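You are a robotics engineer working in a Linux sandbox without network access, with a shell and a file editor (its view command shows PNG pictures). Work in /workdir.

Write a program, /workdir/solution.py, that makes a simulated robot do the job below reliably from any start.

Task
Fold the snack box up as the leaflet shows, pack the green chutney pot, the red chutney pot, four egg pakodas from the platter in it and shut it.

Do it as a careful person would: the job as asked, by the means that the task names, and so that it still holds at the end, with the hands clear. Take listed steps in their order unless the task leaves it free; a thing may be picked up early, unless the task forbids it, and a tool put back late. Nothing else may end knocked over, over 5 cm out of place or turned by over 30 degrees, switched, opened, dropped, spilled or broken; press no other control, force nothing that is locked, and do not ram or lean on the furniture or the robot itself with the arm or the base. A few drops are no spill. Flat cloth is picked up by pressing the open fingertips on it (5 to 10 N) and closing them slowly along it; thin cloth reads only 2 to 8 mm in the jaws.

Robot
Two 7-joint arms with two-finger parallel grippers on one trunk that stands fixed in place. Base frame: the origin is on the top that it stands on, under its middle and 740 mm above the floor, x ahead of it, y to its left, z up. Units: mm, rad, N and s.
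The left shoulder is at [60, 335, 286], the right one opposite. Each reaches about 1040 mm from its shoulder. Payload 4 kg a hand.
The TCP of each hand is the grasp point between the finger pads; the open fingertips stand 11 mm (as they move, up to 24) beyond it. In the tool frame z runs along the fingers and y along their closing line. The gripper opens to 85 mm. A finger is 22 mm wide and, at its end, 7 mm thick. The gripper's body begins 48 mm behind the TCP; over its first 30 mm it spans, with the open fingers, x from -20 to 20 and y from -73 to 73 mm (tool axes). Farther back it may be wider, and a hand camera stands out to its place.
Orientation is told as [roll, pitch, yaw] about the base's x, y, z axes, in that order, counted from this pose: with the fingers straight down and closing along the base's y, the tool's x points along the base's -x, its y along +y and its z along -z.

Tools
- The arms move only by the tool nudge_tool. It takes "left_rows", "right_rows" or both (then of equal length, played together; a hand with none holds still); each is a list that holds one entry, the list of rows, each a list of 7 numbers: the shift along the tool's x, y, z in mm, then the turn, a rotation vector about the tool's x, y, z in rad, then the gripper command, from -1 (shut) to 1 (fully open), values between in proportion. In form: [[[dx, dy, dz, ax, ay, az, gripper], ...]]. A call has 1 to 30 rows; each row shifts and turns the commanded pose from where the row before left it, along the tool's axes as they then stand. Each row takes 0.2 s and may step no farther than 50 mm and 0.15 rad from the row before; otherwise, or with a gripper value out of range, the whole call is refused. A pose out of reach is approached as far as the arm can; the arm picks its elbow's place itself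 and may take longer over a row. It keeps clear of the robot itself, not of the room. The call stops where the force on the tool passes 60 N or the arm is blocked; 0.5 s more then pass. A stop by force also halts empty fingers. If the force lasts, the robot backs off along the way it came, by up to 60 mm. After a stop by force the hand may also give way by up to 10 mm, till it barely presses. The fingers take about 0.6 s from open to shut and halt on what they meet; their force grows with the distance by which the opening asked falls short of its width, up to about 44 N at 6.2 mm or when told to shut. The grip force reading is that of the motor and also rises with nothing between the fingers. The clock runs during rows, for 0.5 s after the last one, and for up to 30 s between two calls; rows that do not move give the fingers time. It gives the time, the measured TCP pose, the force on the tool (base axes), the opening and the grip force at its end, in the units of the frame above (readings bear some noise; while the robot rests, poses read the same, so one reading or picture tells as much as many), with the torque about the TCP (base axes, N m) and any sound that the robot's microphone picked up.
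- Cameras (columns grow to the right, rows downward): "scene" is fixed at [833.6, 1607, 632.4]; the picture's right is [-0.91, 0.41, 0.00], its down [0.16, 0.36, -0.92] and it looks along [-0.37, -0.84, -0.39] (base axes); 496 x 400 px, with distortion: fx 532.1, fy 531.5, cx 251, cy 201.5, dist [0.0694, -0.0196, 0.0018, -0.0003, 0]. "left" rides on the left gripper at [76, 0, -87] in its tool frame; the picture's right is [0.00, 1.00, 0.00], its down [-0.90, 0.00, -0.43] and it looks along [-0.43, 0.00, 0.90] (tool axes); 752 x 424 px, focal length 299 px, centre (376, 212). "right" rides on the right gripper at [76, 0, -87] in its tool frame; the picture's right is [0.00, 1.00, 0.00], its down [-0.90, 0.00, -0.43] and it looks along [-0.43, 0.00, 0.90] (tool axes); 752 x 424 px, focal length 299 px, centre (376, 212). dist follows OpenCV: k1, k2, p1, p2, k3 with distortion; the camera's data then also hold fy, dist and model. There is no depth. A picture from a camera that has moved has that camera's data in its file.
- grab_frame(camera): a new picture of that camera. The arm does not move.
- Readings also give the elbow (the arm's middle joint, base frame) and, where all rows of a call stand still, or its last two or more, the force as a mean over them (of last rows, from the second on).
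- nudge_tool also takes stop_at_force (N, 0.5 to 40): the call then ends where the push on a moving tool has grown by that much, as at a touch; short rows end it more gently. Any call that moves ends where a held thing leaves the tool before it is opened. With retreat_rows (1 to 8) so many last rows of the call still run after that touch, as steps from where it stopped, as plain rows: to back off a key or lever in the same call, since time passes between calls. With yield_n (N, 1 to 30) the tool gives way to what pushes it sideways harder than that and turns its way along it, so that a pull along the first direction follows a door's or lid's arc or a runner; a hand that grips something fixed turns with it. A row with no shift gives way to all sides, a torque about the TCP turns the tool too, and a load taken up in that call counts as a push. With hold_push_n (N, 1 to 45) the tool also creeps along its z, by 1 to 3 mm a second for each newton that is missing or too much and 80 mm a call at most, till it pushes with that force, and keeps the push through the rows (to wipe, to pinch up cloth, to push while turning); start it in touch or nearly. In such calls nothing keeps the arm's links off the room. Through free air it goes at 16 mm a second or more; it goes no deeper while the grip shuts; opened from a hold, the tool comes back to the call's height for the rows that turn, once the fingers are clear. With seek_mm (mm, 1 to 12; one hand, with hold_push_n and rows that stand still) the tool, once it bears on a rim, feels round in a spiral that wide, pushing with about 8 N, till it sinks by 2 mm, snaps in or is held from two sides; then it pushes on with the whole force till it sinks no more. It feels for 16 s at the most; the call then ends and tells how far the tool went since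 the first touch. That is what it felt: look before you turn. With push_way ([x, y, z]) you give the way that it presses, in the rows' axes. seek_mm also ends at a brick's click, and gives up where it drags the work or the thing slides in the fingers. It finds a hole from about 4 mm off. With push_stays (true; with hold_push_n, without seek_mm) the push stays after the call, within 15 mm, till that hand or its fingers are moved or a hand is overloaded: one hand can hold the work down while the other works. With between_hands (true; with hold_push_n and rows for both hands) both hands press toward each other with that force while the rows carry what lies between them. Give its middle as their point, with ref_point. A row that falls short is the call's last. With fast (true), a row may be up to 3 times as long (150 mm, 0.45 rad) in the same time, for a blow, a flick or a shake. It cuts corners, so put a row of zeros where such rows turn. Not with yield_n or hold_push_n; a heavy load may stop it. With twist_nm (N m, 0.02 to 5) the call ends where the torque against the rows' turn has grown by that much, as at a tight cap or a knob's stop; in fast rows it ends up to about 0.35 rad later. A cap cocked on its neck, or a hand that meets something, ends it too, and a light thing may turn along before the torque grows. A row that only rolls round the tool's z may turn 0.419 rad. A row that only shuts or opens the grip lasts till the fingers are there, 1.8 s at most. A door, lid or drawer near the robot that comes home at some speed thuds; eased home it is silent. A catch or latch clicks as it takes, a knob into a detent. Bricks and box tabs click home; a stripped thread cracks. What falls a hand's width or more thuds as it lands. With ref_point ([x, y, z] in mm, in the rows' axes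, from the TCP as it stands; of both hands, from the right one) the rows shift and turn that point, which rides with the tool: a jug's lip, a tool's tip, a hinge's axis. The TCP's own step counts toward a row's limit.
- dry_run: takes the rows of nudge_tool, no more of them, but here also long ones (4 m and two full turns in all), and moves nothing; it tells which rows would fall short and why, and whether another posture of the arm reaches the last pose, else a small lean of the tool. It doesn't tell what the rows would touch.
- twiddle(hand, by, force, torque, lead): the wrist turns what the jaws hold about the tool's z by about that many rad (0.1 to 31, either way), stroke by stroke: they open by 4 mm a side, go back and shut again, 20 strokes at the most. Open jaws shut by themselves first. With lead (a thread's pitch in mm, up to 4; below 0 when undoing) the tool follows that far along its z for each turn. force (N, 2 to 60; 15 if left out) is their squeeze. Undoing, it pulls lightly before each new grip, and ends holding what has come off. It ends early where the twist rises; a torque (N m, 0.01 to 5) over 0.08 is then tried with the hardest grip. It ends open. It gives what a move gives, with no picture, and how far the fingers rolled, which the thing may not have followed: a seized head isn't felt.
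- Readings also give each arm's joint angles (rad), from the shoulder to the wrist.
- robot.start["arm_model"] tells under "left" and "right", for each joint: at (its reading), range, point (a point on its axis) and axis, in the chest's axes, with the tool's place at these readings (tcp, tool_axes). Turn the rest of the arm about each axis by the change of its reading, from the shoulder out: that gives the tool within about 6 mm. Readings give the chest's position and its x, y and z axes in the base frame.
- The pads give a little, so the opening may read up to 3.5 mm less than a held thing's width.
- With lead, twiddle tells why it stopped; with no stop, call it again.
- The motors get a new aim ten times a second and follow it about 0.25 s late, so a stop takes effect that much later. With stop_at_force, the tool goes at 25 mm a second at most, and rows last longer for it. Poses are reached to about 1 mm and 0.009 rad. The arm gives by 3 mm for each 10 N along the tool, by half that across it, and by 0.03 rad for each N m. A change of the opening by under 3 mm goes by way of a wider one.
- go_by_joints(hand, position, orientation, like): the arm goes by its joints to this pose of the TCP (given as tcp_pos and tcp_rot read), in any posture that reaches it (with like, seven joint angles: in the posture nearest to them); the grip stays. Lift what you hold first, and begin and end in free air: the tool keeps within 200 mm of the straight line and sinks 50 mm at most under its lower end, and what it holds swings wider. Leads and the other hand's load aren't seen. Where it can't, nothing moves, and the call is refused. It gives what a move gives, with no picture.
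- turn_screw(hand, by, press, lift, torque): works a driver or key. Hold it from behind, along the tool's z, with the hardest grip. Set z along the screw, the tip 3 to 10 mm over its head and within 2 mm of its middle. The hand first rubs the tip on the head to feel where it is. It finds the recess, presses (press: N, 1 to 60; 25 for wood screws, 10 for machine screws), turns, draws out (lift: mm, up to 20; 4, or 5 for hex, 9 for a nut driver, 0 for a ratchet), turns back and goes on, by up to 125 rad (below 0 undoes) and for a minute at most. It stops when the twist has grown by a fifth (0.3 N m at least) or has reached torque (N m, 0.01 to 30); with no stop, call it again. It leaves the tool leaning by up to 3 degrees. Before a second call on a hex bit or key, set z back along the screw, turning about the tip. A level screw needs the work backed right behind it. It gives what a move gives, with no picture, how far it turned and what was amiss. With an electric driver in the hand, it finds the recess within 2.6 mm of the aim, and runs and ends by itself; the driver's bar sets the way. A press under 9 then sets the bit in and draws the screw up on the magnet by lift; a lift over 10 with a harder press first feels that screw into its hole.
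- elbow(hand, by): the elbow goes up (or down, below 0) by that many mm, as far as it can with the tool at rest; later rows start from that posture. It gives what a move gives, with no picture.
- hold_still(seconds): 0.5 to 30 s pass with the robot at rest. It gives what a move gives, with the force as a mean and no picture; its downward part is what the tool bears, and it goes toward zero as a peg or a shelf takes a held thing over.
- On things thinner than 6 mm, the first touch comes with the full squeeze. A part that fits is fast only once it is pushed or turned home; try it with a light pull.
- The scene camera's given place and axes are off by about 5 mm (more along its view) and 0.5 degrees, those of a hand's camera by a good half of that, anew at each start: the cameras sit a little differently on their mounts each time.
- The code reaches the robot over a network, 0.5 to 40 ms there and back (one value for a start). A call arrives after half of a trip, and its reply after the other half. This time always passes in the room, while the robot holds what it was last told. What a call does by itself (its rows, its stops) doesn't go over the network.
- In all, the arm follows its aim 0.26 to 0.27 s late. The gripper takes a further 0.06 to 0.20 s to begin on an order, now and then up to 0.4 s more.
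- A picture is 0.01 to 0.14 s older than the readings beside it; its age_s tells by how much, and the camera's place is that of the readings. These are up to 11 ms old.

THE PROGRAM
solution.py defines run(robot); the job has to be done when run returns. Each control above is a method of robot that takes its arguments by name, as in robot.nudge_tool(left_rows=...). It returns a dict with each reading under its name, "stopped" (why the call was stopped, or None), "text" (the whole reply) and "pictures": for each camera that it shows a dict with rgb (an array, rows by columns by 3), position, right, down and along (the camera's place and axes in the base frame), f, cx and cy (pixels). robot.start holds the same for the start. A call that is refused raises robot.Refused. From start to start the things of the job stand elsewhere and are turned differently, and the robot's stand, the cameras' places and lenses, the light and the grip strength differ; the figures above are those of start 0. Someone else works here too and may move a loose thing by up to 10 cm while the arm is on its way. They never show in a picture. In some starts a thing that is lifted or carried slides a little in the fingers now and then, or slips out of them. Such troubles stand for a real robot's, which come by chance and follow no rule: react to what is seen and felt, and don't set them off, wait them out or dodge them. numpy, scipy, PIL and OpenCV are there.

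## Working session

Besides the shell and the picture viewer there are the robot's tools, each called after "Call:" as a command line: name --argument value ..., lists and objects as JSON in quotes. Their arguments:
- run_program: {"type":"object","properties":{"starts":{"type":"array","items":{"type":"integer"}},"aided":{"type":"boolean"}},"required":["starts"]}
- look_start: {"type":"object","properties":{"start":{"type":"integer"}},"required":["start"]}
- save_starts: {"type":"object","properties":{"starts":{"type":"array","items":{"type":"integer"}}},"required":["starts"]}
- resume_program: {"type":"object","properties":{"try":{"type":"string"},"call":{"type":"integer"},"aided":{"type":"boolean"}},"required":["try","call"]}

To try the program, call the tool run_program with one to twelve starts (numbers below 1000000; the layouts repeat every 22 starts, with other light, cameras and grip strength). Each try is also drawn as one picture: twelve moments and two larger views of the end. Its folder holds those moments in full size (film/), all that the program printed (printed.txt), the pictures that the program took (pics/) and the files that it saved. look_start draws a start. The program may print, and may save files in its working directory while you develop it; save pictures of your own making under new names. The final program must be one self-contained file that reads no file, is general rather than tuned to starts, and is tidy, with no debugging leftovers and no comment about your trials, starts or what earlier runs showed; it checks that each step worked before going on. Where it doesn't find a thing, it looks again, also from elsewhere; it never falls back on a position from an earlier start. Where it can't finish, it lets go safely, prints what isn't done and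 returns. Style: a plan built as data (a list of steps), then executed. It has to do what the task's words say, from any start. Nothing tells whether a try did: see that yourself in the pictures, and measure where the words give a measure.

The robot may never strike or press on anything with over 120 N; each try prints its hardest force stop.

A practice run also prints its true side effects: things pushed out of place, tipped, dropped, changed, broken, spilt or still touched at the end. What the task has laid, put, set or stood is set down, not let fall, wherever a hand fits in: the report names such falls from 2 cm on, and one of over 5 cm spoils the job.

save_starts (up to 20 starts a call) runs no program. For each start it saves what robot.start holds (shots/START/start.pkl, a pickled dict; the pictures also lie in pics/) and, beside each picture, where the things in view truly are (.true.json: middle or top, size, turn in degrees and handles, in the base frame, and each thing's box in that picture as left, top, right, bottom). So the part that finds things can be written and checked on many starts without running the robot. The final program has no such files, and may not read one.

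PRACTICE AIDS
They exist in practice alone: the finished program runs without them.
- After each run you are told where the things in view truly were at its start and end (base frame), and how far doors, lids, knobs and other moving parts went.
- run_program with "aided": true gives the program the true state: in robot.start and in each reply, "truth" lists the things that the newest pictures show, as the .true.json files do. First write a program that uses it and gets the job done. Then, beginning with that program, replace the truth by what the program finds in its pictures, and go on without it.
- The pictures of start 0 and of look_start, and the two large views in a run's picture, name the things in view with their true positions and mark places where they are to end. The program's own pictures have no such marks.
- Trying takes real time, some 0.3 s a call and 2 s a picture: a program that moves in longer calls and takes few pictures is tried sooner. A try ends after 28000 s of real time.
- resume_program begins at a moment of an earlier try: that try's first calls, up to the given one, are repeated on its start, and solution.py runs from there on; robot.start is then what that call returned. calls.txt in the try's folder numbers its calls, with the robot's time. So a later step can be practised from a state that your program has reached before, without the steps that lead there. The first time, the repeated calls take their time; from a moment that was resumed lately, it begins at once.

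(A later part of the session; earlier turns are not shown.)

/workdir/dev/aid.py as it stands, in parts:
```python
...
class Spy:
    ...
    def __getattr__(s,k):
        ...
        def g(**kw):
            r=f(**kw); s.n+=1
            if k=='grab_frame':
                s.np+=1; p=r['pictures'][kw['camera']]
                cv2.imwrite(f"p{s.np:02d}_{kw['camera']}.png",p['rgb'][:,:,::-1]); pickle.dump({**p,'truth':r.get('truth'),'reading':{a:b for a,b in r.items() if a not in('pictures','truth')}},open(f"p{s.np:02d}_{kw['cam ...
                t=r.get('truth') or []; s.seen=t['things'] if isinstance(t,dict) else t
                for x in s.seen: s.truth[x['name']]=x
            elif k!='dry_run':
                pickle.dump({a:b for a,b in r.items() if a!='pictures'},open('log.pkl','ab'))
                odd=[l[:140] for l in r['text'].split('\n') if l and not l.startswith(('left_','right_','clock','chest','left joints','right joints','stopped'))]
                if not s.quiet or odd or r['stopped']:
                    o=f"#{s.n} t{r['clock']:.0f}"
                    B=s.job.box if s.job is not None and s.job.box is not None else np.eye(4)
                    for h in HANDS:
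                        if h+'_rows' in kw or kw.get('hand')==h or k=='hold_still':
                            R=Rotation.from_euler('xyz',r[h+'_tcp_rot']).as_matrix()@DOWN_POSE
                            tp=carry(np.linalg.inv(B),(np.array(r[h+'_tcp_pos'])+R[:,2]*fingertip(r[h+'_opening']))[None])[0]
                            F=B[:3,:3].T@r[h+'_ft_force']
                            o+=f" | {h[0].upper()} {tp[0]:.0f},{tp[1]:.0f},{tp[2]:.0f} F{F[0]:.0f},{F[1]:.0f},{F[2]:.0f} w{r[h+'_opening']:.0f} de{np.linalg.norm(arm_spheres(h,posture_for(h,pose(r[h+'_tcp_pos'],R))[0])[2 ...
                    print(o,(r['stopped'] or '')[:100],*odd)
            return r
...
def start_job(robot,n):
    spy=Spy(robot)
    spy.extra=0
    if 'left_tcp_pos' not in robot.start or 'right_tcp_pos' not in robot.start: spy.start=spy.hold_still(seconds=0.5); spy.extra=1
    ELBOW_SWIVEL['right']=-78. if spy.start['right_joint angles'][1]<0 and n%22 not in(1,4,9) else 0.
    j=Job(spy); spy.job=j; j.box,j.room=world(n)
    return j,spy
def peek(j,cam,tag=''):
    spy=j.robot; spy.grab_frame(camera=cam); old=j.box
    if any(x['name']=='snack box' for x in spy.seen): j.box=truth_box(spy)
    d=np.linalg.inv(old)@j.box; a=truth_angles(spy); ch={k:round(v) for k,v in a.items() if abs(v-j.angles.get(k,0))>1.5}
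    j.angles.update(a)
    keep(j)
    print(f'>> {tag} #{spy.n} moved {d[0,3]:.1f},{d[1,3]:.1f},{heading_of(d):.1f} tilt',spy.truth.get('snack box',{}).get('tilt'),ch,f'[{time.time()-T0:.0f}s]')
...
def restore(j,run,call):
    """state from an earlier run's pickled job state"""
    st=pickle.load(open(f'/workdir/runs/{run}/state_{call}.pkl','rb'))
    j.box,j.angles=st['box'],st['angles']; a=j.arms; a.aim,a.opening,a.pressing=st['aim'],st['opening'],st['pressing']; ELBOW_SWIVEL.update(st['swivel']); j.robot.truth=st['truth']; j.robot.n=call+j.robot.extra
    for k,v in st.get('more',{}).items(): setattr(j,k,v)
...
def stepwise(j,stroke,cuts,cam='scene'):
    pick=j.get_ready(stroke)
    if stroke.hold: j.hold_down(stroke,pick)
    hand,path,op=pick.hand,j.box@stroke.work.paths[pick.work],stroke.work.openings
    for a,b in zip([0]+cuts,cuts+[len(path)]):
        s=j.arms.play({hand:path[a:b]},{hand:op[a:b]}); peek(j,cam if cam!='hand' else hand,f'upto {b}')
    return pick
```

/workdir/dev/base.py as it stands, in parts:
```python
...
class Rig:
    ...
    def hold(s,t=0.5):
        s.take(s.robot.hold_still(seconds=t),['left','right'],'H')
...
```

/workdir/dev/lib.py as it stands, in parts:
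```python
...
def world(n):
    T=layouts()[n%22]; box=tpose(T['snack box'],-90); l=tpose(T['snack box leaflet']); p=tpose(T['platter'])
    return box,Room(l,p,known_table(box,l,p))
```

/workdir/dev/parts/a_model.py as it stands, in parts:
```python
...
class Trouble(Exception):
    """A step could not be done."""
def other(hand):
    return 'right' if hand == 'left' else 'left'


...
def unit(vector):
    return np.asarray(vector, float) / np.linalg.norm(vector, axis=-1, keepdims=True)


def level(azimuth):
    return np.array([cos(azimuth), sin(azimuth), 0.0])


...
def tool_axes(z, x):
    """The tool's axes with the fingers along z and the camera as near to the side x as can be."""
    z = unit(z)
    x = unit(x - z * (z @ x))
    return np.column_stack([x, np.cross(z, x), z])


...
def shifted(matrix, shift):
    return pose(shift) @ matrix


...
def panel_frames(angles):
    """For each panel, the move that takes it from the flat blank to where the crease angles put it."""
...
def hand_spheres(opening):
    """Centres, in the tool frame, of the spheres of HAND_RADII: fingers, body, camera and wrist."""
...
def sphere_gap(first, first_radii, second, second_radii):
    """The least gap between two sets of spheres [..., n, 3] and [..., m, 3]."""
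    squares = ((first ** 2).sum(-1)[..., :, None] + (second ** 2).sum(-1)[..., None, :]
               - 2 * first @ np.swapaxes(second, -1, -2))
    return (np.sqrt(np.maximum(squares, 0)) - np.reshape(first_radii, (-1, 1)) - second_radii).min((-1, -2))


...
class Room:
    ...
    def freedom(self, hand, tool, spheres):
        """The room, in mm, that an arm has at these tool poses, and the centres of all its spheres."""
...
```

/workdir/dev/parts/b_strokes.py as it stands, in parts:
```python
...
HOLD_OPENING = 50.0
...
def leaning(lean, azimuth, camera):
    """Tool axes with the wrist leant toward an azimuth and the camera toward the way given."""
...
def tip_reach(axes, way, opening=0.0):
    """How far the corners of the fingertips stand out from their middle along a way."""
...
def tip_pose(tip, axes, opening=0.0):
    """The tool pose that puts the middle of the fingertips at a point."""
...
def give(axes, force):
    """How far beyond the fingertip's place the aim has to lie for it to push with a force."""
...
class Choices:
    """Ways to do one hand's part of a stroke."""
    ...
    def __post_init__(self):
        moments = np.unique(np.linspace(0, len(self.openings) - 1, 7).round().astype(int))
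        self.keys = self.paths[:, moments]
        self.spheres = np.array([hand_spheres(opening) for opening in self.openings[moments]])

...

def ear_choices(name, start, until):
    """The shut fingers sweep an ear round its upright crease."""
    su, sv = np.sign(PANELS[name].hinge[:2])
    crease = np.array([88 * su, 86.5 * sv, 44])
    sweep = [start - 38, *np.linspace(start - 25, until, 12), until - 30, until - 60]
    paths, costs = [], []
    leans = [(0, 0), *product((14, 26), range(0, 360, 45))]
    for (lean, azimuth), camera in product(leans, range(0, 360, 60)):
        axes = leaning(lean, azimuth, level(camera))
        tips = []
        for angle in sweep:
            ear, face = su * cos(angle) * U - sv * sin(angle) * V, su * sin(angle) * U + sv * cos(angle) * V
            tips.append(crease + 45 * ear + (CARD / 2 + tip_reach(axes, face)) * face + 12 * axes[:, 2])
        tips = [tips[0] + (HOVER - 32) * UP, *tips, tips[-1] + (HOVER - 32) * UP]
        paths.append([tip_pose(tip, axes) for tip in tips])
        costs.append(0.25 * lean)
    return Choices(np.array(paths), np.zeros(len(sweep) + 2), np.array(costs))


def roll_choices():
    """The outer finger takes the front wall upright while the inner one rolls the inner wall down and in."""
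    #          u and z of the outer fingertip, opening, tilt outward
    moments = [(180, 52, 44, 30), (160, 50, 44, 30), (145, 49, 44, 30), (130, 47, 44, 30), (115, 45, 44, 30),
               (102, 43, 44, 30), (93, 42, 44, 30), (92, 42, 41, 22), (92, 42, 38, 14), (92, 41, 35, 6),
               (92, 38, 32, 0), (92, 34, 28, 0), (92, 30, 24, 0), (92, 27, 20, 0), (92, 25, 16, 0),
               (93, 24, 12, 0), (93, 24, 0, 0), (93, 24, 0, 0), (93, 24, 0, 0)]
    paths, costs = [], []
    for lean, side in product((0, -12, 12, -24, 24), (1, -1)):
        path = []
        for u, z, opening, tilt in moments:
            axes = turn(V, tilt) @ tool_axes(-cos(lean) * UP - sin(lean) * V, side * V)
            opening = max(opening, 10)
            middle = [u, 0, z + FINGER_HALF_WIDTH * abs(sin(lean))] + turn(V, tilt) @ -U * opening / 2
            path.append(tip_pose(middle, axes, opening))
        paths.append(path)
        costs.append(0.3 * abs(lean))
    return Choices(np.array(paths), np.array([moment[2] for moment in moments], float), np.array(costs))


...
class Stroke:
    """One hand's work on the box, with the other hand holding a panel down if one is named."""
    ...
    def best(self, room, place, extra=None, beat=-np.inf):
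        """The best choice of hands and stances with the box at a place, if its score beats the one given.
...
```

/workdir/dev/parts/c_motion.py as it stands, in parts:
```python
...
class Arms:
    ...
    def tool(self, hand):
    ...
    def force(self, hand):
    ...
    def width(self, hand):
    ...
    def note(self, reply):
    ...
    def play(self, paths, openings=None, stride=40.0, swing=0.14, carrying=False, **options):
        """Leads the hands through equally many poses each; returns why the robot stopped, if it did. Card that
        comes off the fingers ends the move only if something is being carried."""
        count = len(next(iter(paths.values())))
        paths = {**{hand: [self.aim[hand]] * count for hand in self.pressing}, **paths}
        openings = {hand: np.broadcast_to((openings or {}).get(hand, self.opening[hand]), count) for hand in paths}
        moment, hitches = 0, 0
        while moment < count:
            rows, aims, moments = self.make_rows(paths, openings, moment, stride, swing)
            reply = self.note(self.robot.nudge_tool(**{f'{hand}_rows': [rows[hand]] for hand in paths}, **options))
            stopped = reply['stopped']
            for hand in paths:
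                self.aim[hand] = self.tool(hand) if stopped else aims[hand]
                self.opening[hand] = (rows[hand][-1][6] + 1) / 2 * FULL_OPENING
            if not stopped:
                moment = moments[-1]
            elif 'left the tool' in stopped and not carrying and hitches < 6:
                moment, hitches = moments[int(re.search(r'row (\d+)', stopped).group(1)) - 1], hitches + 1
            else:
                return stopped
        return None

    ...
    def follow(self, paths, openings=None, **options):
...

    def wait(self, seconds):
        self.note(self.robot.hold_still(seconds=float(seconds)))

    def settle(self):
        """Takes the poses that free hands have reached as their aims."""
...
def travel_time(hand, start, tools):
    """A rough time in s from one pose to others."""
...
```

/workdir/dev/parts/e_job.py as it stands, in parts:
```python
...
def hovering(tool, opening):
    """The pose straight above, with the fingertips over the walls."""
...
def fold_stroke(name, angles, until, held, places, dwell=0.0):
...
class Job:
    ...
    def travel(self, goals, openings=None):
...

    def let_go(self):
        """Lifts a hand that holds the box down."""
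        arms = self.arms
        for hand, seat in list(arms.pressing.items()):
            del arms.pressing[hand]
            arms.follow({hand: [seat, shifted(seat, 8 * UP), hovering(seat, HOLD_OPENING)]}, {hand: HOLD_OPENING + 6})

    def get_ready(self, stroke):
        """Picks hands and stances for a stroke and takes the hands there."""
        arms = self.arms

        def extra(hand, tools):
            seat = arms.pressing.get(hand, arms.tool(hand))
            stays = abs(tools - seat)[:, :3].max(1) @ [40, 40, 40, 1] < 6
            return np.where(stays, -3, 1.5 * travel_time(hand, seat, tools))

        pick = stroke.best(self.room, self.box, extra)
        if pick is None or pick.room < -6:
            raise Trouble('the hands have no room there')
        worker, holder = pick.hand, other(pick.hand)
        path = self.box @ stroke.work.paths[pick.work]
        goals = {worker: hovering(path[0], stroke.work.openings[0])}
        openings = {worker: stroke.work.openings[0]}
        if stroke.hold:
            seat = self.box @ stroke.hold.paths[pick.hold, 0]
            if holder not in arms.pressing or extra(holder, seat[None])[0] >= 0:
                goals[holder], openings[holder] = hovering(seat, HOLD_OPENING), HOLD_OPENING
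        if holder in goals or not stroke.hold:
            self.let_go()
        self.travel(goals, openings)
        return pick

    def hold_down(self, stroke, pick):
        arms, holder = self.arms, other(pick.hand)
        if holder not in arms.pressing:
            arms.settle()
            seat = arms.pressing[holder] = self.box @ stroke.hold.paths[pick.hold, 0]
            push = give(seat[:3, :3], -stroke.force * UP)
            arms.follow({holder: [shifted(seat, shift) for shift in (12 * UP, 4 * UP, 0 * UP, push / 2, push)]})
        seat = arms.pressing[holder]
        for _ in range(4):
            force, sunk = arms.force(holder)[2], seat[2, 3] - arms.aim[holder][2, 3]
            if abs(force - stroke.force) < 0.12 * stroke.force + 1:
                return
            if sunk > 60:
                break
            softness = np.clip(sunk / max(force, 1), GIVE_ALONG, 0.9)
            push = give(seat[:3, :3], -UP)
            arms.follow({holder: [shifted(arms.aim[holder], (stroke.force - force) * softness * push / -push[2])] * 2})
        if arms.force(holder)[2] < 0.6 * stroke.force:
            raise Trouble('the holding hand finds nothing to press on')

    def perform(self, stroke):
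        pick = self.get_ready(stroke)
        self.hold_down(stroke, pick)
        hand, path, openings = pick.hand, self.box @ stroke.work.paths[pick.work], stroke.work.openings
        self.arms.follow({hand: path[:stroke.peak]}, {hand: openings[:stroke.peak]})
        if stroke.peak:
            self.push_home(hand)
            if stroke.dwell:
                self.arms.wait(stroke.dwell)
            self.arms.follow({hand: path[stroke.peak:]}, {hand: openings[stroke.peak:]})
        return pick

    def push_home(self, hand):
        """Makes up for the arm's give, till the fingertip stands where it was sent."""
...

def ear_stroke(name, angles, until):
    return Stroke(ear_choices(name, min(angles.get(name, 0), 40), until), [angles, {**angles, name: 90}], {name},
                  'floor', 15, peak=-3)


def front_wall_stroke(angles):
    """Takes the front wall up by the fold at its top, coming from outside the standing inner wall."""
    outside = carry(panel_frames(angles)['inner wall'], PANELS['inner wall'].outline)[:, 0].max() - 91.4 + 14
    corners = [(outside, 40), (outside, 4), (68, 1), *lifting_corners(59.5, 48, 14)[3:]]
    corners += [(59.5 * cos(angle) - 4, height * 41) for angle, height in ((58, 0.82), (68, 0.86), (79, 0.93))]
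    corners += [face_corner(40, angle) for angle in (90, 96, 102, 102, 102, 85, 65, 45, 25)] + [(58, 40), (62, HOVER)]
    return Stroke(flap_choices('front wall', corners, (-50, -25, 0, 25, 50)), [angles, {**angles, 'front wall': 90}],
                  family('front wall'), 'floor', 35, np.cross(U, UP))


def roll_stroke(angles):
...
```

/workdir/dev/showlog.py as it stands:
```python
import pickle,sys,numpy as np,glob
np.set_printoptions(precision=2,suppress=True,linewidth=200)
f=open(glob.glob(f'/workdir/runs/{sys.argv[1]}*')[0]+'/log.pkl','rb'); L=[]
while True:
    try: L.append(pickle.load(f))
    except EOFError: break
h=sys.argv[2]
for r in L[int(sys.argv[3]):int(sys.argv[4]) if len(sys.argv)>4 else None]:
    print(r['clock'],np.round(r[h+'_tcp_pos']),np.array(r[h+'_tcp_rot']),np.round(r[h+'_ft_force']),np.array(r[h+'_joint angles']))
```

```bash
cd /workdir; python - <<'E'
p='dev/parts/e_job.py'; s=open(p).read()
a=s.index("    def hold_down"); b=s.index("    def perform")
s=s[:a]+'''    def hold_down(self, stroke, pick):
        arms, holder = self.arms, other(pick.hand)
        if holder not in arms.pressing:
            arms.settle()
            seat = self.box @ stroke.hold.paths[pick.hold, 0]
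            arms.follow({holder: [shifted(seat, rise * UP) for rise in (12, 4, -2)]})
            arms.pressing[holder] = seat
        if abs(arms.force(holder)[2] - stroke.force) > 0.15 * stroke.force:
            arms.press(holder, stroke.force)
        if arms.force(holder)[2] < 0.6 * stroke.force:
            raise Trouble('the holding hand finds nothing to press on')

'''+s[b:]
a=s.index("    def let_go"); b=s.index("    def get_ready")
s=s[:a]+'''    def let_go(self):
        """Lifts a hand that holds the box down."""
        arms = self.arms
        for hand, seat in list(arms.pressing.items()):
            del arms.pressing[hand]
            goal = hovering(seat, HOLD_OPENING)
            for path in ([shifted(seat, rise * UP) for rise in (12, 24)] + [goal], [goal]):
                arms.settle()
                if arms.tool(hand)[2, 3] < goal[2, 3] - 5:
                    arms.follow({hand: path}, {hand: HOLD_OPENING + 6})

'''+s[b:]
a=s.index("def ear_stroke"); b=s.index("def front_wall_stroke")
s=s[:a]+'''def ear_stroke(name, angles, until, dwell=8.0):
    wall = PANELS[name].parent
    return Stroke(ear_choices(name, angles, until, 84 if 'front' in name else 90), [angles, {**angles, name: 90}],
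                  {name, wall}, 'floor', 20, peak=-6, dwell=dwell)


'''+s[b:]
s=s.replace('''            self.push_home(hand)
''','''            if not stroke.work.openings.any():
                self.push_home(hand)
''')
open(p,'w').write(s)
p='dev/parts/c_motion.py'; s=open(p).read()
s=s.replace("        paths = {**{hand: [self.aim[hand]] * count for hand in self.pressing}, **paths}\n","")
s=s.replace("    def wait(self","""    def press(self, hand, force):
        \"\"\"Presses straight down and keeps the push up till the hand is moved.\"\"\"
        axes = self.tool(hand)[:3, :3]
        row = [0.0] * 6 + [2 * self.opening[hand] / FULL_OPENING - 1]
        self.note(self.robot.nudge_tool(**{f'{hand}_rows': [[row] * 5]}, hold_push_n=float(force), push_stays=True,
                                        push_way=(axes.T @ unit(give(axes, -UP))).tolist()))

    def wait(self""")
open(p,'w').write(s)
p='dev/parts/b_strokes.py'; s=open(p).read()
a=s.index("def ear_choices"); b=s.index("def roll_choices")
s=s[:a]+'''def ear_choices(name, angles, until, upright):
    """The fingers pinch an ear and turn it in. They keep its wall at the angle upright meanwhile, since the
    ear's lower edge would jam on the card below if the wall leant inward."""
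    wall, start = PANELS[name].parent, angles.get(name, 0)
    su, sv = np.sign(PANELS[name].hinge[:2])
    #           wall angle, ear angle, rise, opening
    moments = [(angles[wall], start, rise, opening) for rise, opening in ((40, 36), (15, 36), (0, 36), (0, 36), (0, 0),
                                                                          (0, 0), (0, 0))]
    moments += [(upright, angle, 0, 0) for angle in np.linspace(start, until, int(until - start) // 8 + 2)]
    moments += [(upright, until - 25, 0, 0), (89, until - 50, 0, 0), (89, 80, 0, 0), (89, 80, 0, 24), (89, 80, 12, 24),
                (89, 80, 42, 24)]
    frames = [shifted(panel_frames({wall: tilt, name: angle})[name], rise * UP) for tilt, angle, rise, _ in moments]
    paths, costs = [], []
    for lean, side in product((0, -12, 12, -24, 24), (1, -1)):
        axes = tool_axes(-cos(lean) * sv * V - sin(lean) * U, side * U)
        paths.append(frames @ tip_pose([122 * su, 128 * sv, CARD / 2] + 12 * axes[:, 2], axes))
        costs.append(0.25 * abs(lean))
    return Choices(np.array(paths), np.array([moment[3] for moment in moments], float), np.array(costs))


'''+s[b:]
s=s.replace("len(self.openings) - 1, 7)","len(self.openings) - 1, 10)")
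open(p,'w').write(s)
p='dev/aid.py'; s=open(p).read()
s=s.replace("if h+'_rows' in kw or kw.get('hand')==h or k=='hold_still':","if h+'_rows' in kw or kw.get('hand')==h or k=='hold_still' or (s.job and h in s.job.arms.pressing):")
open(p,'w').write(s)
E
cat > solution.py <<'E'
exec(open('/workdir/dev/aid.py').read())
def run(robot):
    j,spy=start_job(robot,8); restore(j,'025_start8',51); j.let_go()
    for w in('left front ear','right front ear'):
        p=j.perform(ear_stroke(w,j.angles,142)); peek(j,p.hand,w); spy.quiet=True
    p=j.perform(fold_stroke('inner wall',j.angles,165,'floor',(-20,0,20))); peek(j,p.hand,'inner')
    p=j.perform(front_wall_stroke(j.angles)); peek(j,'scene','front'); print(j.angles)
    spy.quiet=False
    p=stepwise(j,roll_stroke(j.angles),[7,10,12,14,16]); peek(j,p.hand); print(j.angles)
E
python - <<'E'
exec(open('/workdir/dev/lib.py').read())
ELBOW_SWIVEL['right']=-78
a={'left wall':96,'right wall':96,'left front ear':-44,'right front ear':-44,'left back ear':-44,'right back ear':-44}
S=[ear_stroke(w,a,142) for w in('left front ear','right front ear')]
for n in range(22):
    box,room=world(n); print(n,[(p.hand,round(p.room)) if p else None for p in (s.best(room,box) for s in S)],end='; ')
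E
```

```text
0 [('left', -4), ('left', 14)]; 1 [('right', -49), ('right', 1)]; 2 [('left', 6), ('left', -23)]; 3 [('left', -1), ('left', -7)]; 4 [('left', 18), ('left', -5)]; 5 [('left', -4), ('left', 0)]; 6 [('left', 1), ('left', 11)]; 7 [('left', 2), ('left', -7)]; 8 [('left', 6), ('left', 22)]; 9 [('left', 1), ('right', -38)]; 10 [('left', 2), ('left', -11)]; 11 [('left', 1), ('left', 6)]; 12 [('left', -1), ('left', -12)]; 13 [('left', -4), ('left', 2)]; 14 [('left', 0), ('left', 10)]; 15 [('left', 4), ('left', -19)]; 16 [('left', -1), ('left', 17)]; 17 [('left', 0), ('left', 0)]; 18 [('left', 5), ('left', 18)]; 19 [('left', 3), ('left', 14)]; 20 [('left', 1), ('left', 18)]; 21 [('left', 1), ('left', 10)]; 
```

Call:
resume_program --try "025_start8" --call 51 --aided true

```text
start 8: the program ran to its end; ended at 240 s after 49 calls; force stops 0; side effects: wj box is still touched; wj box front is still touched; wj box inner is still touched; picture: runs/027_start8/film.png
truly, at the start (base frame, mm): snack box middle [266.0, 394.0, 2.0], turned 112.0 degrees; green chutney pot middle [663.0, 569.0, 26.0], turned -129.0 degrees; snack box inside top [264.0, 394.0, 3.0], turned 112.0 degrees; red chutney pot middle [614.0, 508.0, 26.0], turned -129.0 degrees; egg pakoda middle [490.0, 610.0, 25.0], turned 121.0 degrees; egg pakoda middle [598.0, 622.0, 25.0], turned -169.0 degrees; egg pakoda middle [540.0, 670.0, 25.0], turned 51.0 degrees; egg pakoda middle [549.0, 562.0, 25.0], turned -99.0 degrees; snack box right front ear middle [334.0, 542.0, 2.0], turned to -0.0 degrees (shut 90.0, open 0.0); platter middle [578.0, 588.0, 6.0], turned -129.0 degrees; snack box inner wall middle [431.0, 459.0, 2.0], turned to -0.0 degrees (shut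 90.0, open 0.0); snack box wall top middle [403.0, 449.0, 2.0], turned to -0.0 degrees (shut 90.0, open 0.0); snack box front wall middle [376.0, 438.0, 2.0], turned to -0.0 degrees (shut 90.0, open 0.0); snack box right side middle [224.0, 499.0, 2.0], turned to 0.0 degrees (shut 90.0, open 0.0); snack box left front ear middle [416.0, 332.0, 2.0], turned to -0.0 degrees (shut 90.0, open 0.0); snack box leaflet middle [442.0, 99.0, 133.0], turned -145.0 degrees
truly, at the end (base frame, mm): snack box middle [267.0, 385.0, 2.0], turned 113.0 degrees; green chutney pot middle [663.0, 569.0, 26.0], turned -129.0 degrees; snack box inside top [265.0, 384.0, 3.0], turned 113.0 degrees; red chutney pot middle [614.0, 508.0, 26.0], turned -129.0 degrees; egg pakoda middle [490.0, 610.0, 25.0], turned 121.0 degrees; egg pakoda middle [598.0, 622.0, 25.0], turned -169.0 degrees; egg pakoda middle [540.0, 670.0, 25.0], turned 51.0 degrees; egg pakoda middle [549.0, 562.0, 25.0], turned -99.0 degrees; snack box wall top middle [348.0, 419.0, 56.0], turned to 56.4 degrees (shut 90.0, open 0.0); snack box inner wall middle [346.0, 418.0, 32.0], turned to 122.8 degrees (shut 90.0, open 0.0); snack box front wall middle [351.0, 420.0, 28.0], turned to 90.6 degrees (shut 90.0, open 0.0); snack box left side middle [301.0, 304.0, 28.0], turned to 87.5 degrees (shut 90.0, open 0.0); snack box right front ear middle [326.0, 473.0, 29.0], turned to 90.0 degrees (shut 90.0, open 0.0); snack box left back ear middle [207.0, 243.0, 27.0], turned to -43.3 degrees (shut 90.0, open 0.0); snack box back wall middle [158.0, 339.0, 2.0], turned to 0.2 degrees (shut 90.0, open 0.0); snack box right side middle [233.0, 466.0, 28.0], turned to 87.5 degrees (shut 90.0, open 0.0)
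truly, parts that move: snack box right front ear turns from 90 (shut) to 0 (open) degrees: -0 at the start, -45.1 to 142.6 on the way, 90 at the end; snack box inner wall turns from 90 (shut) to 0 (open) degrees: -0 at the start, -0 to 154.8 on the way, 122.8 at the end; snack box wall top turns from 90 (shut) to 0 (open) degrees: -0 at the start, -0 to 56.4 on the way, 56.4 at the end; snack box front wall turns from 90 (shut) to 0 (open) degrees: -0 at the start, -0 to 90.6 on the way, 90.6 at the end; snack box right side turns from 90 (shut) to 0 (open) degrees: 0 at the start, 0 to 96.7 on the way, 87.5 at the end; snack box left front ear turns from 90 (shut) to 0 (open) degrees: -0 at the start, -43.4 to 137.6 on the way, 90 at the end; snack box left side turns from 90 (shut) to 0 (open) degrees: 95.8 at the start, 83.8 to 95.8 on the way, 87.5 at the end; snack box back wall turns from 90 (shut) to 0 (open) degrees: 0.4 at the start, 0 to 0.4 on the way, 0.2 at the end
de11 
#58 t160 | L 63,-68,33 F3,-2,0 w3 de130 | R -27,-23,5 F0,1,20 w51 de13  left hand out of reach, approached as far as the arm can: row 3 (row 3: the arm would meet the other arm; short by 2.0 mm and 0.07 rad)
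#59 t169 | L 63,-68,33 F2,-2,-0 w3 de129 | R -28,-23,5 F1,2,20 w51 de7 
#60 t172 | L 95,-53,73 F1,-1,-1 w24 de61 | R -27,-23,5 F1,3,20 w51 de12 
>> left front ear #61 moved -2.6,-0.5,0.9 tilt 0 {'left wall': 89, 'left front ear': 77} [73s]
>> right front ear #67 moved -0.2,-0.4,-0.1 tilt 0 {'right front ear': 81, 'right wall': 89} [129s]
>> inner #74 moved -0.6,0.1,0.3 tilt 0 {'inner wall': 81, 'wall top': 2, 'left front ear': 81} [167s]
>> front #82 moved -2.5,-7.0,-0.5 tilt 0 {'right front ear': 84, 'front wall': 43, 'right wall': 86, 'left wall': 86} [209s]
{'right front ear': 84.4, 'inner wall': 81.5, 'wall top': 1.9, 'front wall': 43.4, 'left back ear': -43.3, 'right wall': 86.0, 'left wing': 0.0, 'left wall': 85.5, 'left front ear': 82.0, 'back wall': 0.2, 'right back ear': -45.0}
#83 t225 | R -25,-0,47 F0,1,-0 w56 de3 
#84 t226 | R -25,7,77 F0,-0,0 w56 de3 
#85 t228 | L 162,0,86 F1,0,-0 w44 de84 | R -27,-50,75 F-0,-1,-0 w50 de7 
#86 t229 | R -26,-50,6 F-1,-2,3 w50 de8 
#87 t231 | R -25,-50,6 F-4,2,25 w52 de9 
#88 t233 | L 74,0,55 F3,-1,-0 w45 de91 | R -25,-50,6 F-2,1,24 w52 de9 
>> upto 7 #89 moved -1.0,-2.9,-0.0 tilt 0 {'right front ear': 89, 'inner wall': 85, 'front wall': 88, 'left front ear': 89} [227s]
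#90 t234 | L 76,3,43 F1,-1,-1 w35 de79 | R -24,-47,6 F-2,0,25 w52 de9 
>> upto 10 #91 moved 0.1,-0.0,-0.0 tilt 0 {'inner wall': 112, 'wall top': 5, 'front wall': 90} [231s]
#92 t235 | L 78,3,37 F1,1,4 w28 de67 | R -24,-47,6 F-2,1,24 w52 de9 
>> upto 12 #93 moved 0.0,0.0,-0.0 tilt 0 {'inner wall': 127, 'wall top': 8} [236s]
#94 t237 | L 82,3,33 F-2,-1,12 w21 de63 | R -24,-47,6 F-3,1,25 w52 de9 
>> upto 14 #95 moved -0.1,-0.0,-0.0 tilt 0 {'wall top': 22} [241s]
#96 t238 | L 85,3,28 F-4,-0,12 w16 de67 | R -24,-47,6 F-3,0,24 w52 de9 
>> upto 16 #97 moved 0.1,-0.1,-0.1 tilt 0 {'inner wall': 125, 'wall top': 40} [246s]
#98 t240 | L 88,3,26 F-0,1,3 w9 de65 | R -24,-47,6 F-2,-0,24 w52 de9 
>> upto 19 #99 moved 0.1,0.1,0.0 tilt 0 {'inner wall': 123, 'wall top': 56} [250s]
>>  #100 moved 0.0,0.0,-0.0 tilt 0 {} [251s]
{'right front ear': 90.0, 'inner wall': 122.8, 'wall top': 56.4, 'front wall': 90.6, 'left back ear': -43.3, 'right wall': 85.9, 'left wing': 0.0, 'left wall': 87.5, 'left front ear': 90.0, 'back wall': 0.2, 'right back ear': -45.0}
```

```bash
cd /workdir; python dev/showlog.py 027 right 19 30 | cut -c1-90
cat > solution.py <<'E'
exec(open('/workdir/dev/aid.py').read())
def run(robot):
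    j,spy=start_job(robot,8); restore(j,'027_start8',100); a=j.arms
    for k in range(4):
        a.follow({'left':[shifted(a.aim['left'],-2*UP),shifted(a.aim['left'],-4*UP)]}); peek(j,'scene','down')
    a.follow({'left':[a.aim['left']]*3},{'left':30}); a.follow({'left':[shifted(a.tool('left'),60*UP)]}); peek(j,'left'); print(j.angles)
E
```

```text
208.3 [252. 360.  25.] [ 0.01 -0.29  1.43] [-2.  0. 41.] [-1.44 -1.43 -1.68  1.07 -1.62  1
209.8 [252. 352.  61.] [-0.01 -0.23  1.43] [0. 0. 0.] [-1.45 -1.38 -1.65  1.   -1.52  1.43
210.5 [252. 360.  95.] [ 0.   -0.26  1.44] [-0. -0.  0.] [-1.46 -1.34 -1.64  0.98 -1.51  1
212.9 [243. 379.  95.] [-0.   -0.26  1.97] [ 0. -0.  0.] [-1.58 -1.33 -1.72  0.78 -1.54  1
214.2 [243. 380.  26.] [-0.   -0.27  1.97] [ 0. -0.  4.] [-1.57 -1.42 -1.76  0.82 -1.58  1
216.3 [244. 381.  25.] [ 0.   -0.28  1.97] [-4. -1. 32.] [-1.58 -1.42 -1.76  0.83 -1.59  1
222.8 [244. 380.  25.] [ 0.   -0.28  1.98] [-4. -1. 34.] [-1.58 -1.42 -1.76  0.84 -1.6   1
223.8 [244. 380.  25.] [ 0.   -0.28  1.98] [-4. -1. 34.] [-1.58 -1.42 -1.76  0.84 -1.6   1
225.2 [246. 374.  66.] [ 0.   -0.24  1.97] [-0.  1. -0.] [-1.58 -1.37 -1.74  0.8  -1.54  1
226.0 [242. 380.  96.] [ 0.   -0.26  1.97] [ 0. -0.  0.] [-1.59 -1.33 -1.73  0.76 -1.53  1
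227.9 [262. 327.  94.] [ 0.   -0.26  1.97] [ 0. -1. -0.] [-1.54 -1.29 -1.72  1.04 -1.51  1
```

Call:
resume_program --try "027_start8" --call 100 --aided true

```text
start 8: the program ran to its end; ended at 248 s after 11 calls; force stops 0; side effects: wj box is still touched; picture: runs/028_start8/film.png
truly, at the start (base frame, mm): snack box middle [266.0, 394.0, 2.0], turned 112.0 degrees; green chutney pot middle [663.0, 569.0, 26.0], turned -129.0 degrees; snack box inside top [264.0, 394.0, 3.0], turned 112.0 degrees; red chutney pot middle [614.0, 508.0, 26.0], turned -129.0 degrees; egg pakoda middle [490.0, 610.0, 25.0], turned 121.0 degrees; egg pakoda middle [598.0, 622.0, 25.0], turned -169.0 degrees; egg pakoda middle [540.0, 670.0, 25.0], turned 51.0 degrees; egg pakoda middle [549.0, 562.0, 25.0], turned -99.0 degrees; snack box right front ear middle [334.0, 542.0, 2.0], turned to -0.0 degrees (shut 90.0, open 0.0); platter middle [578.0, 588.0, 6.0], turned -129.0 degrees; snack box inner wall middle [431.0, 459.0, 2.0], turned to -0.0 degrees (shut 90.0, open 0.0); snack box wall top middle [403.0, 449.0, 2.0], turned to -0.0 degrees (shut 90.0, open 0.0); snack box front wall middle [376.0, 438.0, 2.0], turned to -0.0 degrees (shut 90.0, open 0.0); snack box right side middle [224.0, 499.0, 2.0], turned to 0.0 degrees (shut 90.0, open 0.0); snack box left front ear middle [416.0, 332.0, 2.0], turned to -0.0 degrees (shut 90.0, open 0.0); snack box leaflet middle [442.0, 99.0, 133.0], turned -145.0 degrees
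truly, at the end (base frame, mm): snack box middle [267.0, 385.0, 2.0], turned 113.0 degrees; green chutney pot middle [663.0, 569.0, 26.0], turned -129.0 degrees; snack box inside top [266.0, 384.0, 3.0], turned 113.0 degrees; red chutney pot middle [614.0, 508.0, 26.0], turned -129.0 degrees; egg pakoda middle [490.0, 610.0, 25.0], turned 121.0 degrees; egg pakoda middle [598.0, 622.0, 25.0], turned -169.0 degrees; egg pakoda middle [540.0, 670.0, 25.0], turned 51.0 degrees; egg pakoda middle [549.0, 562.0, 25.0], turned -99.0 degrees; snack box left side middle [301.0, 304.0, 28.0], turned to 87.9 degrees (shut 90.0, open 0.0); snack box inner wall middle [359.0, 423.0, 57.0], turned to 82.6 degrees (shut 90.0, open 0.0); snack box wall top middle [382.0, 433.0, 47.0], turned to 30.5 degrees (shut 90.0, open 0.0); snack box front wall middle [367.0, 427.0, 23.0], turned to 51.8 degrees (shut 90.0, open 0.0); snack box right front ear middle [328.0, 474.0, 29.0], turned to 85.7 degrees (shut 90.0, open 0.0); snack box left front ear middle [373.0, 366.0, 29.0], turned to 85.7 degrees (shut 90.0, open 0.0); snack box left back ear middle [207.0, 244.0, 27.0], turned to -43.3 degrees (shut 90.0, open 0.0); snack box back wall middle [158.0, 339.0, 2.0], turned to 0.2 degrees (shut 90.0, open 0.0)
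truly, parts that move: snack box right front ear turns from 90 (shut) to 0 (open) degrees: -0 at the start, -45.1 to 142.6 on the way, 85.7 at the end; snack box inner wall turns from 90 (shut) to 0 (open) degrees: -0 at the start, -0 to 154.8 on the way, 82.6 at the end; snack box wall top turns from 90 (shut) to 0 (open) degrees: -0 at the start, -0 to 60.3 on the way, 30.5 at the end; snack box front wall turns from 90 (shut) to 0 (open) degrees: -0 at the start, -0 to 90.6 on the way, 51.8 at the end; snack box right side turns from 90 (shut) to 0 (open) degrees: 0 at the start, 0 to 96.7 on the way, 86 at the end; snack box left front ear turns from 90 (shut) to 0 (open) degrees: -0 at the start, -43.4 to 137.6 on the way, 85.7 at the end; snack box left side turns from 90 (shut) to 0 (open) degrees: 95.8 at the start, 83.8 to 95.8 on the way, 87.9 at the end; snack box back wall turns from 90 (shut) to 0 (open) degrees: 0.4 at the start, 0 to 0.4 on the way, 0.2 at the end
#101 t241 | L 88,3,26 F-3,0,14 w9 de63 | R -24,-48,6 F-3,0,25 w52 de12 
>> down #102 moved 0.0,0.0,-0.0 tilt 0 {'wall top': 58} [250s]
#103 t242 | L 88,3,26 F-4,0,25 w9 de62 | R -24,-48,6 F-3,1,24 w52 de12 
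>> down #104 moved 0.0,0.0,-0.0 tilt 0 {} [253s]
#105 t243 | L 88,3,26 F-6,2,37 w9 de63 | R -24,-48,6 F-3,0,24 w52 de12 
>> down #106 moved 0.0,0.0,-0.0 tilt 0 {} [257s]
#107 t244 | L 89,3,25 F-6,0,48 w9 de63 | R -24,-48,6 F-3,1,24 w52 de13 
>> down #108 moved 0.2,-0.0,-0.1 tilt 0 {} [261s]
#109 t247 | L 88,3,26 F-2,-0,1 w30 de66 | R -24,-48,6 F-2,1,25 w52 de10 
#110 t248 | L 87,3,87 F-1,0,-1 w30 de71 | R -24,-48,6 F-3,1,24 w52 de12 
>>  #111 moved 0.1,-0.1,0.0 tilt 0 {'right front ear': 86, 'inner wall': 83, 'wall top': 30, 'front wall': 52, 'left front ear': 86} [271s]
{'right front ear': 85.7, 'inner wall': 82.6, 'wall top': 30.5, 'front wall': 51.8, 'left back ear': -43.3, 'right wall': 85.9, 'left wing': 0.0, 'left wall': 87.9, 'left front ear': 85.7, 'back wall': 0.2, 'right back ear': -45.0}
```

```bash
cd /workdir; cat > solution.py <<'E'
exec(open('/workdir/dev/aid.py').read())
def run(robot):
    j,spy=start_job(robot,8); restore(j,'027_start8',100); a=j.arms
    j.let_go()
    print('cam',j.box[:3,:3].T@a.tool('left')[:3,0])
    best=None
    for az in (-90,-110,-130):
      for c in range(0,360,45):
        ax=leaning(32,az,level(c)); T=j.box@tip_pose(np.array([87,-62,78+tip_reach(ax,UP)]),ax)
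        f,b=j.room.freedom('right',T,hand_spheres(0)); f2,b2=j.room.freedom('left',a.tool('left'),hand_spheres(10))
        g=min(f,sphere_gap(b,BODY_RADII,b2,BODY_RADII))
        g=min(g,15)-travel_time('right',a.tool('right'),T)
        if best is None or g>best[0]: best=(g,T,az,c)
    print(best[0],best[2:]); T=best[1]
    j.travel({'right':T},{'right':0})
    a.follow({'left':[a.aim['left']]*3},{'left':10})
    for d in (20,24,28,32,36):
        a.follow({'right':[shifted(T,-(d-2)*UP),shifted(T,-d*UP)]}); peek(j,'scene','down'); print(j.angles['wall top'],j.angles['inner wall'])
    a.follow({'right':[T]})
    a.follow({'left':[a.aim['left']]*3},{'left':30}); a.follow({'left':[shifted(a.tool('left'),60*UP)]}); peek(j,'left'); print(j.angles)
E
```

```text
(no output)
```

Call:
resume_program --try "027_start8" --call 100 --aided true

```text
start 8: the program ran to its end; ended at 253 s after 18 calls; force stops 0; side effects: wj box front is still touched; wj box inner is still touched; picture: runs/029_start8/film.png
truly, at the start (base frame, mm): snack box middle [266.0, 394.0, 2.0], turned 112.0 degrees; green chutney pot middle [663.0, 569.0, 26.0], turned -129.0 degrees; snack box inside top [264.0, 394.0, 3.0], turned 112.0 degrees; red chutney pot middle [614.0, 508.0, 26.0], turned -129.0 degrees; egg pakoda middle [490.0, 610.0, 25.0], turned 121.0 degrees; egg pakoda middle [598.0, 622.0, 25.0], turned -169.0 degrees; egg pakoda middle [540.0, 670.0, 25.0], turned 51.0 degrees; egg pakoda middle [549.0, 562.0, 25.0], turned -99.0 degrees; snack box right front ear middle [334.0, 542.0, 2.0], turned to -0.0 degrees (shut 90.0, open 0.0); platter middle [578.0, 588.0, 6.0], turned -129.0 degrees; snack box inner wall middle [431.0, 459.0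, 2.0], turned to -0.0 degrees (shut 90.0, open 0.0); snack box wall top middle [403.0, 449.0, 2.0], turned to -0.0 degrees (shut 90.0, open 0.0); snack box front wall middle [376.0, 438.0, 2.0], turned to -0.0 degrees (shut 90.0, open 0.0); snack box right side middle [224.0, 499.0, 2.0], turned to 0.0 degrees (shut 90.0, open 0.0); snack box left front ear middle [416.0, 332.0, 2.0], turned to -0.0 degrees (shut 90.0, open 0.0); snack box leaflet middle [442.0, 99.0, 133.0], turned -145.0 degrees
truly, at the end (base frame, mm): snack box middle [273.0, 390.0, 30.0], turned 117.0 degrees; green chutney pot middle [663.0, 569.0, 26.0], turned -129.0 degrees; snack box inside top [272.0, 389.0, 31.0], turned 117.0 degrees; red chutney pot middle [614.0, 508.0, 26.0], turned -129.0 degrees; egg pakoda middle [490.0, 610.0, 25.0], turned 121.0 degrees; egg pakoda middle [598.0, 622.0, 25.0], turned -169.0 degrees; egg pakoda middle [540.0, 670.0, 25.0], turned 51.0 degrees; egg pakoda middle [549.0, 562.0, 25.0], turned -99.0 degrees; snack box wall top middle [359.0, 423.0, 94.0], turned to 31.9 degrees (shut 90.0, open 0.0); snack box inner wall middle [337.0, 414.0, 82.0], turned to 95.3 degrees (shut 90.0, open 0.0); snack box front wall middle [357.0, 427.0, 65.0], turned to 82.5 degrees (shut 90.0, open 0.0); snack box left front ear middle [378.0, 373.0, 57.0], turned to 88.9 degrees (shut 90.0, open 0.0); snack box right front ear middle [325.0, 475.0, 74.0], turned to 88.9 degrees (shut 90.0, open 0.0); snack box left side middle [312.0, 308.0, 43.0], turned to 88.0 degrees (shut 90.0, open 0.0); snack box right side middle [233.0, 462.0, 69.0], turned to 88.0 degrees (shut 90.0, open 0.0); snack box left back ear middle [224.0, 242.0, 29.0], turned to -43.2 degrees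 (shut 90.0, open 0.0)
truly, parts that move: snack box right front ear turns from 90 (shut) to 0 (open) degrees: -0 at the start, -0 to 90 on the way, 88.9 at the end; snack box inner wall turns from 90 (shut) to 0 (open) degrees: -0 at the start, -0 to 123.8 on the way, 95.3 at the end; snack box wall top turns from 90 (shut) to 0 (open) degrees: -0 at the start, -0 to 58.2 on the way, 31.9 at the end; snack box front wall turns from 90 (shut) to 0 (open) degrees: -0 at the start, -0 to 90.6 on the way, 82.5 at the end; snack box right side turns from 90 (shut) to 0 (open) degrees: 0 at the start, 0 to 88 on the way, 88 at the end; snack box left front ear turns from 90 (shut) to 0 (open) degrees: -0 at the start, -0 to 88.9 on the way, 88.9 at the end; snack box left side turns from 90 (shut) to 0 (open) degrees: 87.5 at the start, 87.5 to 88 on the way, 88 at the end; snack box left back ear turns from 90 (shut) to 0 (open) degrees: -43.3 at the start, -43.3 to -43.2 on the way, -43.2 at the end
#101 t242 | R -27,-51,57 F-1,-0,0 w56 de11 
#102 t242 | R -26,-48,77 F0,-0,-0 w56 de8 
cam [-0.  1.  0.]
14.652843608612255 (-130, 270)
#103 t244 | R 87,-61,83 F0,-0,-1 w0 de8 
#104 t245 | L 88,2,25 F1,0,4 w10 de65 
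#105 t246 | R 87,-61,64 F-0,1,2 w0 de9 
>> down #106 moved 1.5,-0.7,0.1 tilt 0 {'inner wall': 121, 'wall top': 54, 'right wall': 88} [17s]
54.5 120.7
#107 t247 | R 85,-61,64 F-2,0,5 w0 de8 
>> down #108 moved -0.0,-0.0,0.0 tilt 0 {} [20s]
54.5 120.7
#109 t248 | R 86,-61,63 F-3,-2,10 w0 de8 
>> down #110 moved 0.0,-0.0,0.0 tilt 1 {} [24s]
55.1 120.3
#111 t249 | R 87,-61,63 F-5,-4,15 w0 de9 
>> down #112 moved 0.3,0.2,0.2 tilt 1 {} [28s]
55.6 120.0
#113 t250 | R 86,-61,63 F-6,-3,20 w0 de9 
>> down #114 moved -0.1,-0.2,0.1 tilt 2 {} [32s]
56.0 119.7
#115 t251 | R 86,-62,83 F0,1,0 w0 de9 
#116 t252 | L 86,3,26 F-1,-1,1 w29 de61 
#117 t253 | L 87,3,84 F1,0,-1 w30 de67 
>>  #118 moved 5.8,2.8,4.1 tilt 10 {'inner wall': 95, 'wall top': 32, 'front wall': 82, 'back wall': 3} [44s]
{'right front ear': 88.9, 'inner wall': 95.3, 'wall top': 31.9, 'front wall': 82.5, 'left back ear': -43.2, 'right wall': 88.0, 'left wing': 0.0, 'left wall': 88.0, 'left front ear': 90.0, 'back wall': 2.9, 'right back ear': -45.0}
```

```bash
cd /workdir; ls runs/027_start8/*.png runs/028_start8/*.png | tr '\n' ' '; python - <<'E'
import cv2,glob,numpy as np
a=cv2.imread(sorted(glob.glob('/workdir/runs/027_start8/p*_left.png'))[-1])
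b=cv2.imread(sorted(glob.glob('/workdir/runs/028_start8/p*_left.png'))[-1])
cv2.imwrite('/tmp/v.png',np.vstack([a,b]))
E
```

```text
runs/027_start8/film.png runs/027_start8/p01_left.png runs/027_start8/p02_left.png runs/027_start8/p03_left.png runs/027_start8/p04_scene.png runs/027_start8/p05_scene.png runs/027_start8/p06_scene.png runs/027_start8/p07_scene.png runs/027_start8/p08_scene.png runs/027_start8/p09_scene.png runs/027_start8/p10_scene.png runs/027_start8/p11_left.png runs/028_start8/film.png runs/028_start8/p01_scene.png runs/028_start8/p02_scene.png runs/028_start8/p03_scene.png runs/028_start8/p04_scene.png runs/028_start8/p05_left.png 
```

View /tmp/v.png

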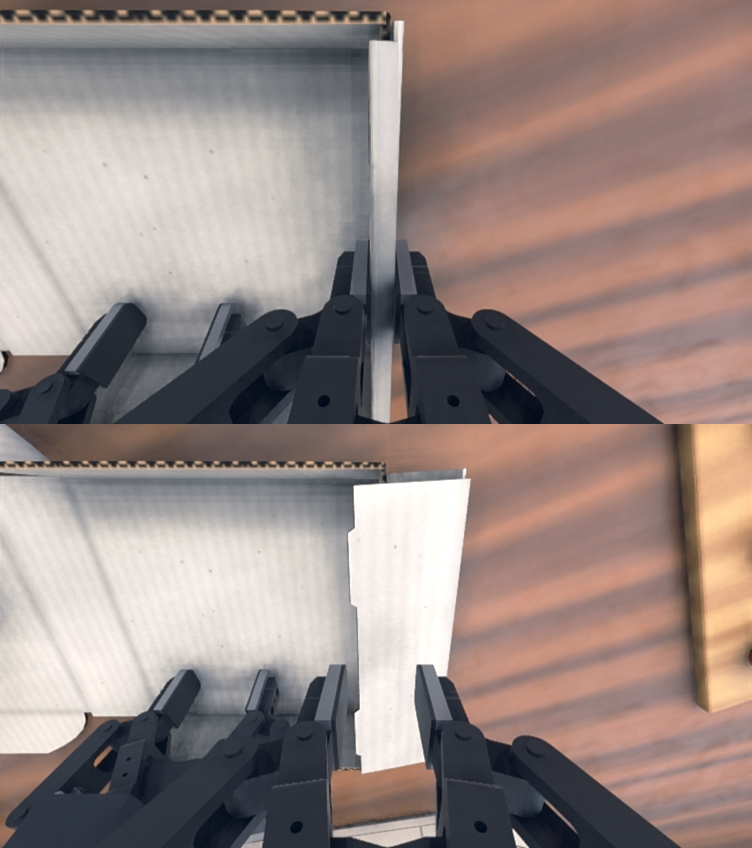

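```bash
cd /workdir; cat >> dev/aid.py <<'E'
def brief(j,names=('front wall','wall top','inner wall','left wall','right wall','left front ear','right front ear')):
    vis={x['name'] for x in j.robot.seen}
    print('   ',' '.join(f"{''.join(w[0] for w in n.split())}={j.angles.get(n,0):.1f}" for n in names))
def free_stance(j,hand,point,stances,opening=0):
    a=j.arms; best=None
    for ax in stances:
        T=j.box@tip_pose(np.array(point,float)+tip_reach(ax,UP)*UP,ax,opening)
        f,b=j.room.freedom(hand,T,hand_spheres(opening)); f2,b2=j.room.freedom(other(hand),a.tool(other(hand)),hand_spheres(a.width(other(hand))))
        g=min(f,sphere_gap(b,BODY_RADII,b2,BODY_RADII),15)-travel_time(hand,a.tool(hand),T)
        if best is None or g>best[0]: best=(g,T)
    return best[1]
E
sed -i 's/    keep(j)$/    keep(j)\n    if getattr(spy,"mute",0): return/' dev/aid.py
python - <<'E'
p='/workdir/dev/parts/e_job.py'; s=open(p).read()
s=s.replace("arms.follow({hand: path}, {hand: HOLD_OPENING + 6})","arms.follow({hand: path})")
open(p,'w').write(s)
E
cat > solution.py <<'E'
exec(open('/workdir/dev/aid.py').read())
def run(robot):
    j,spy=start_job(robot,8); restore(j,'028_start8',111); a=j.arms; spy.mute=1
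    T=free_stance(j,'left',(40,112,80),[leaning(0,0,s*V) for s in (1,-1)]); j.travel({'left':T},{'left':0})
    B=lambda *x:j.box[:3,:3]@np.array(x,float)
    a.follow({'left':[shifted(T,B(0,0,-42)),shifted(T,B(0,-22,-42))]}); peek(j,'scene'); brief(j)
    a.follow({'left':[shifted(T,B(0,0,-42)),T]}); peek(j,'scene'); brief(j)
    st=roll_stroke(j.angles); pick=j.get_ready(st); spy.quiet=True; j.hold_down(st,pick)
    path,op=j.box@st.work.paths[pick.work],st.work.openings; cuts=[7,10,12,14,16]
    for x,y in zip([0]+cuts,cuts+[len(path)]):
        a.play({'left':path[x:y]},{'left':op[x:y]}); peek(j,'scene'); brief(j)
    j.let_go()
    T=free_stance(j,'right',(84,-62,78),[leaning(30,az,level(c)) for az in (-90,-110) for c in range(0,360,45)])
    j.travel({'right':T},{'right':0}); spy.quiet=False
    a.follow({'right':[shifted(T,-18*UP)]}); a.pressing['right']=T
    a.follow({'left':[a.aim['left']]*3},{'left':9})
    for f in (25,42):
        a.press('right',f); peek(j,'scene'); brief(j)
    a.follow({'left':[a.aim['left']]*3},{'left':13}); peek(j,'scene'); brief(j)
    a.follow({'left':[a.aim['left']]*3},{'left':0}); peek(j,'scene'); brief(j)
E
```

```text
(no output)
```

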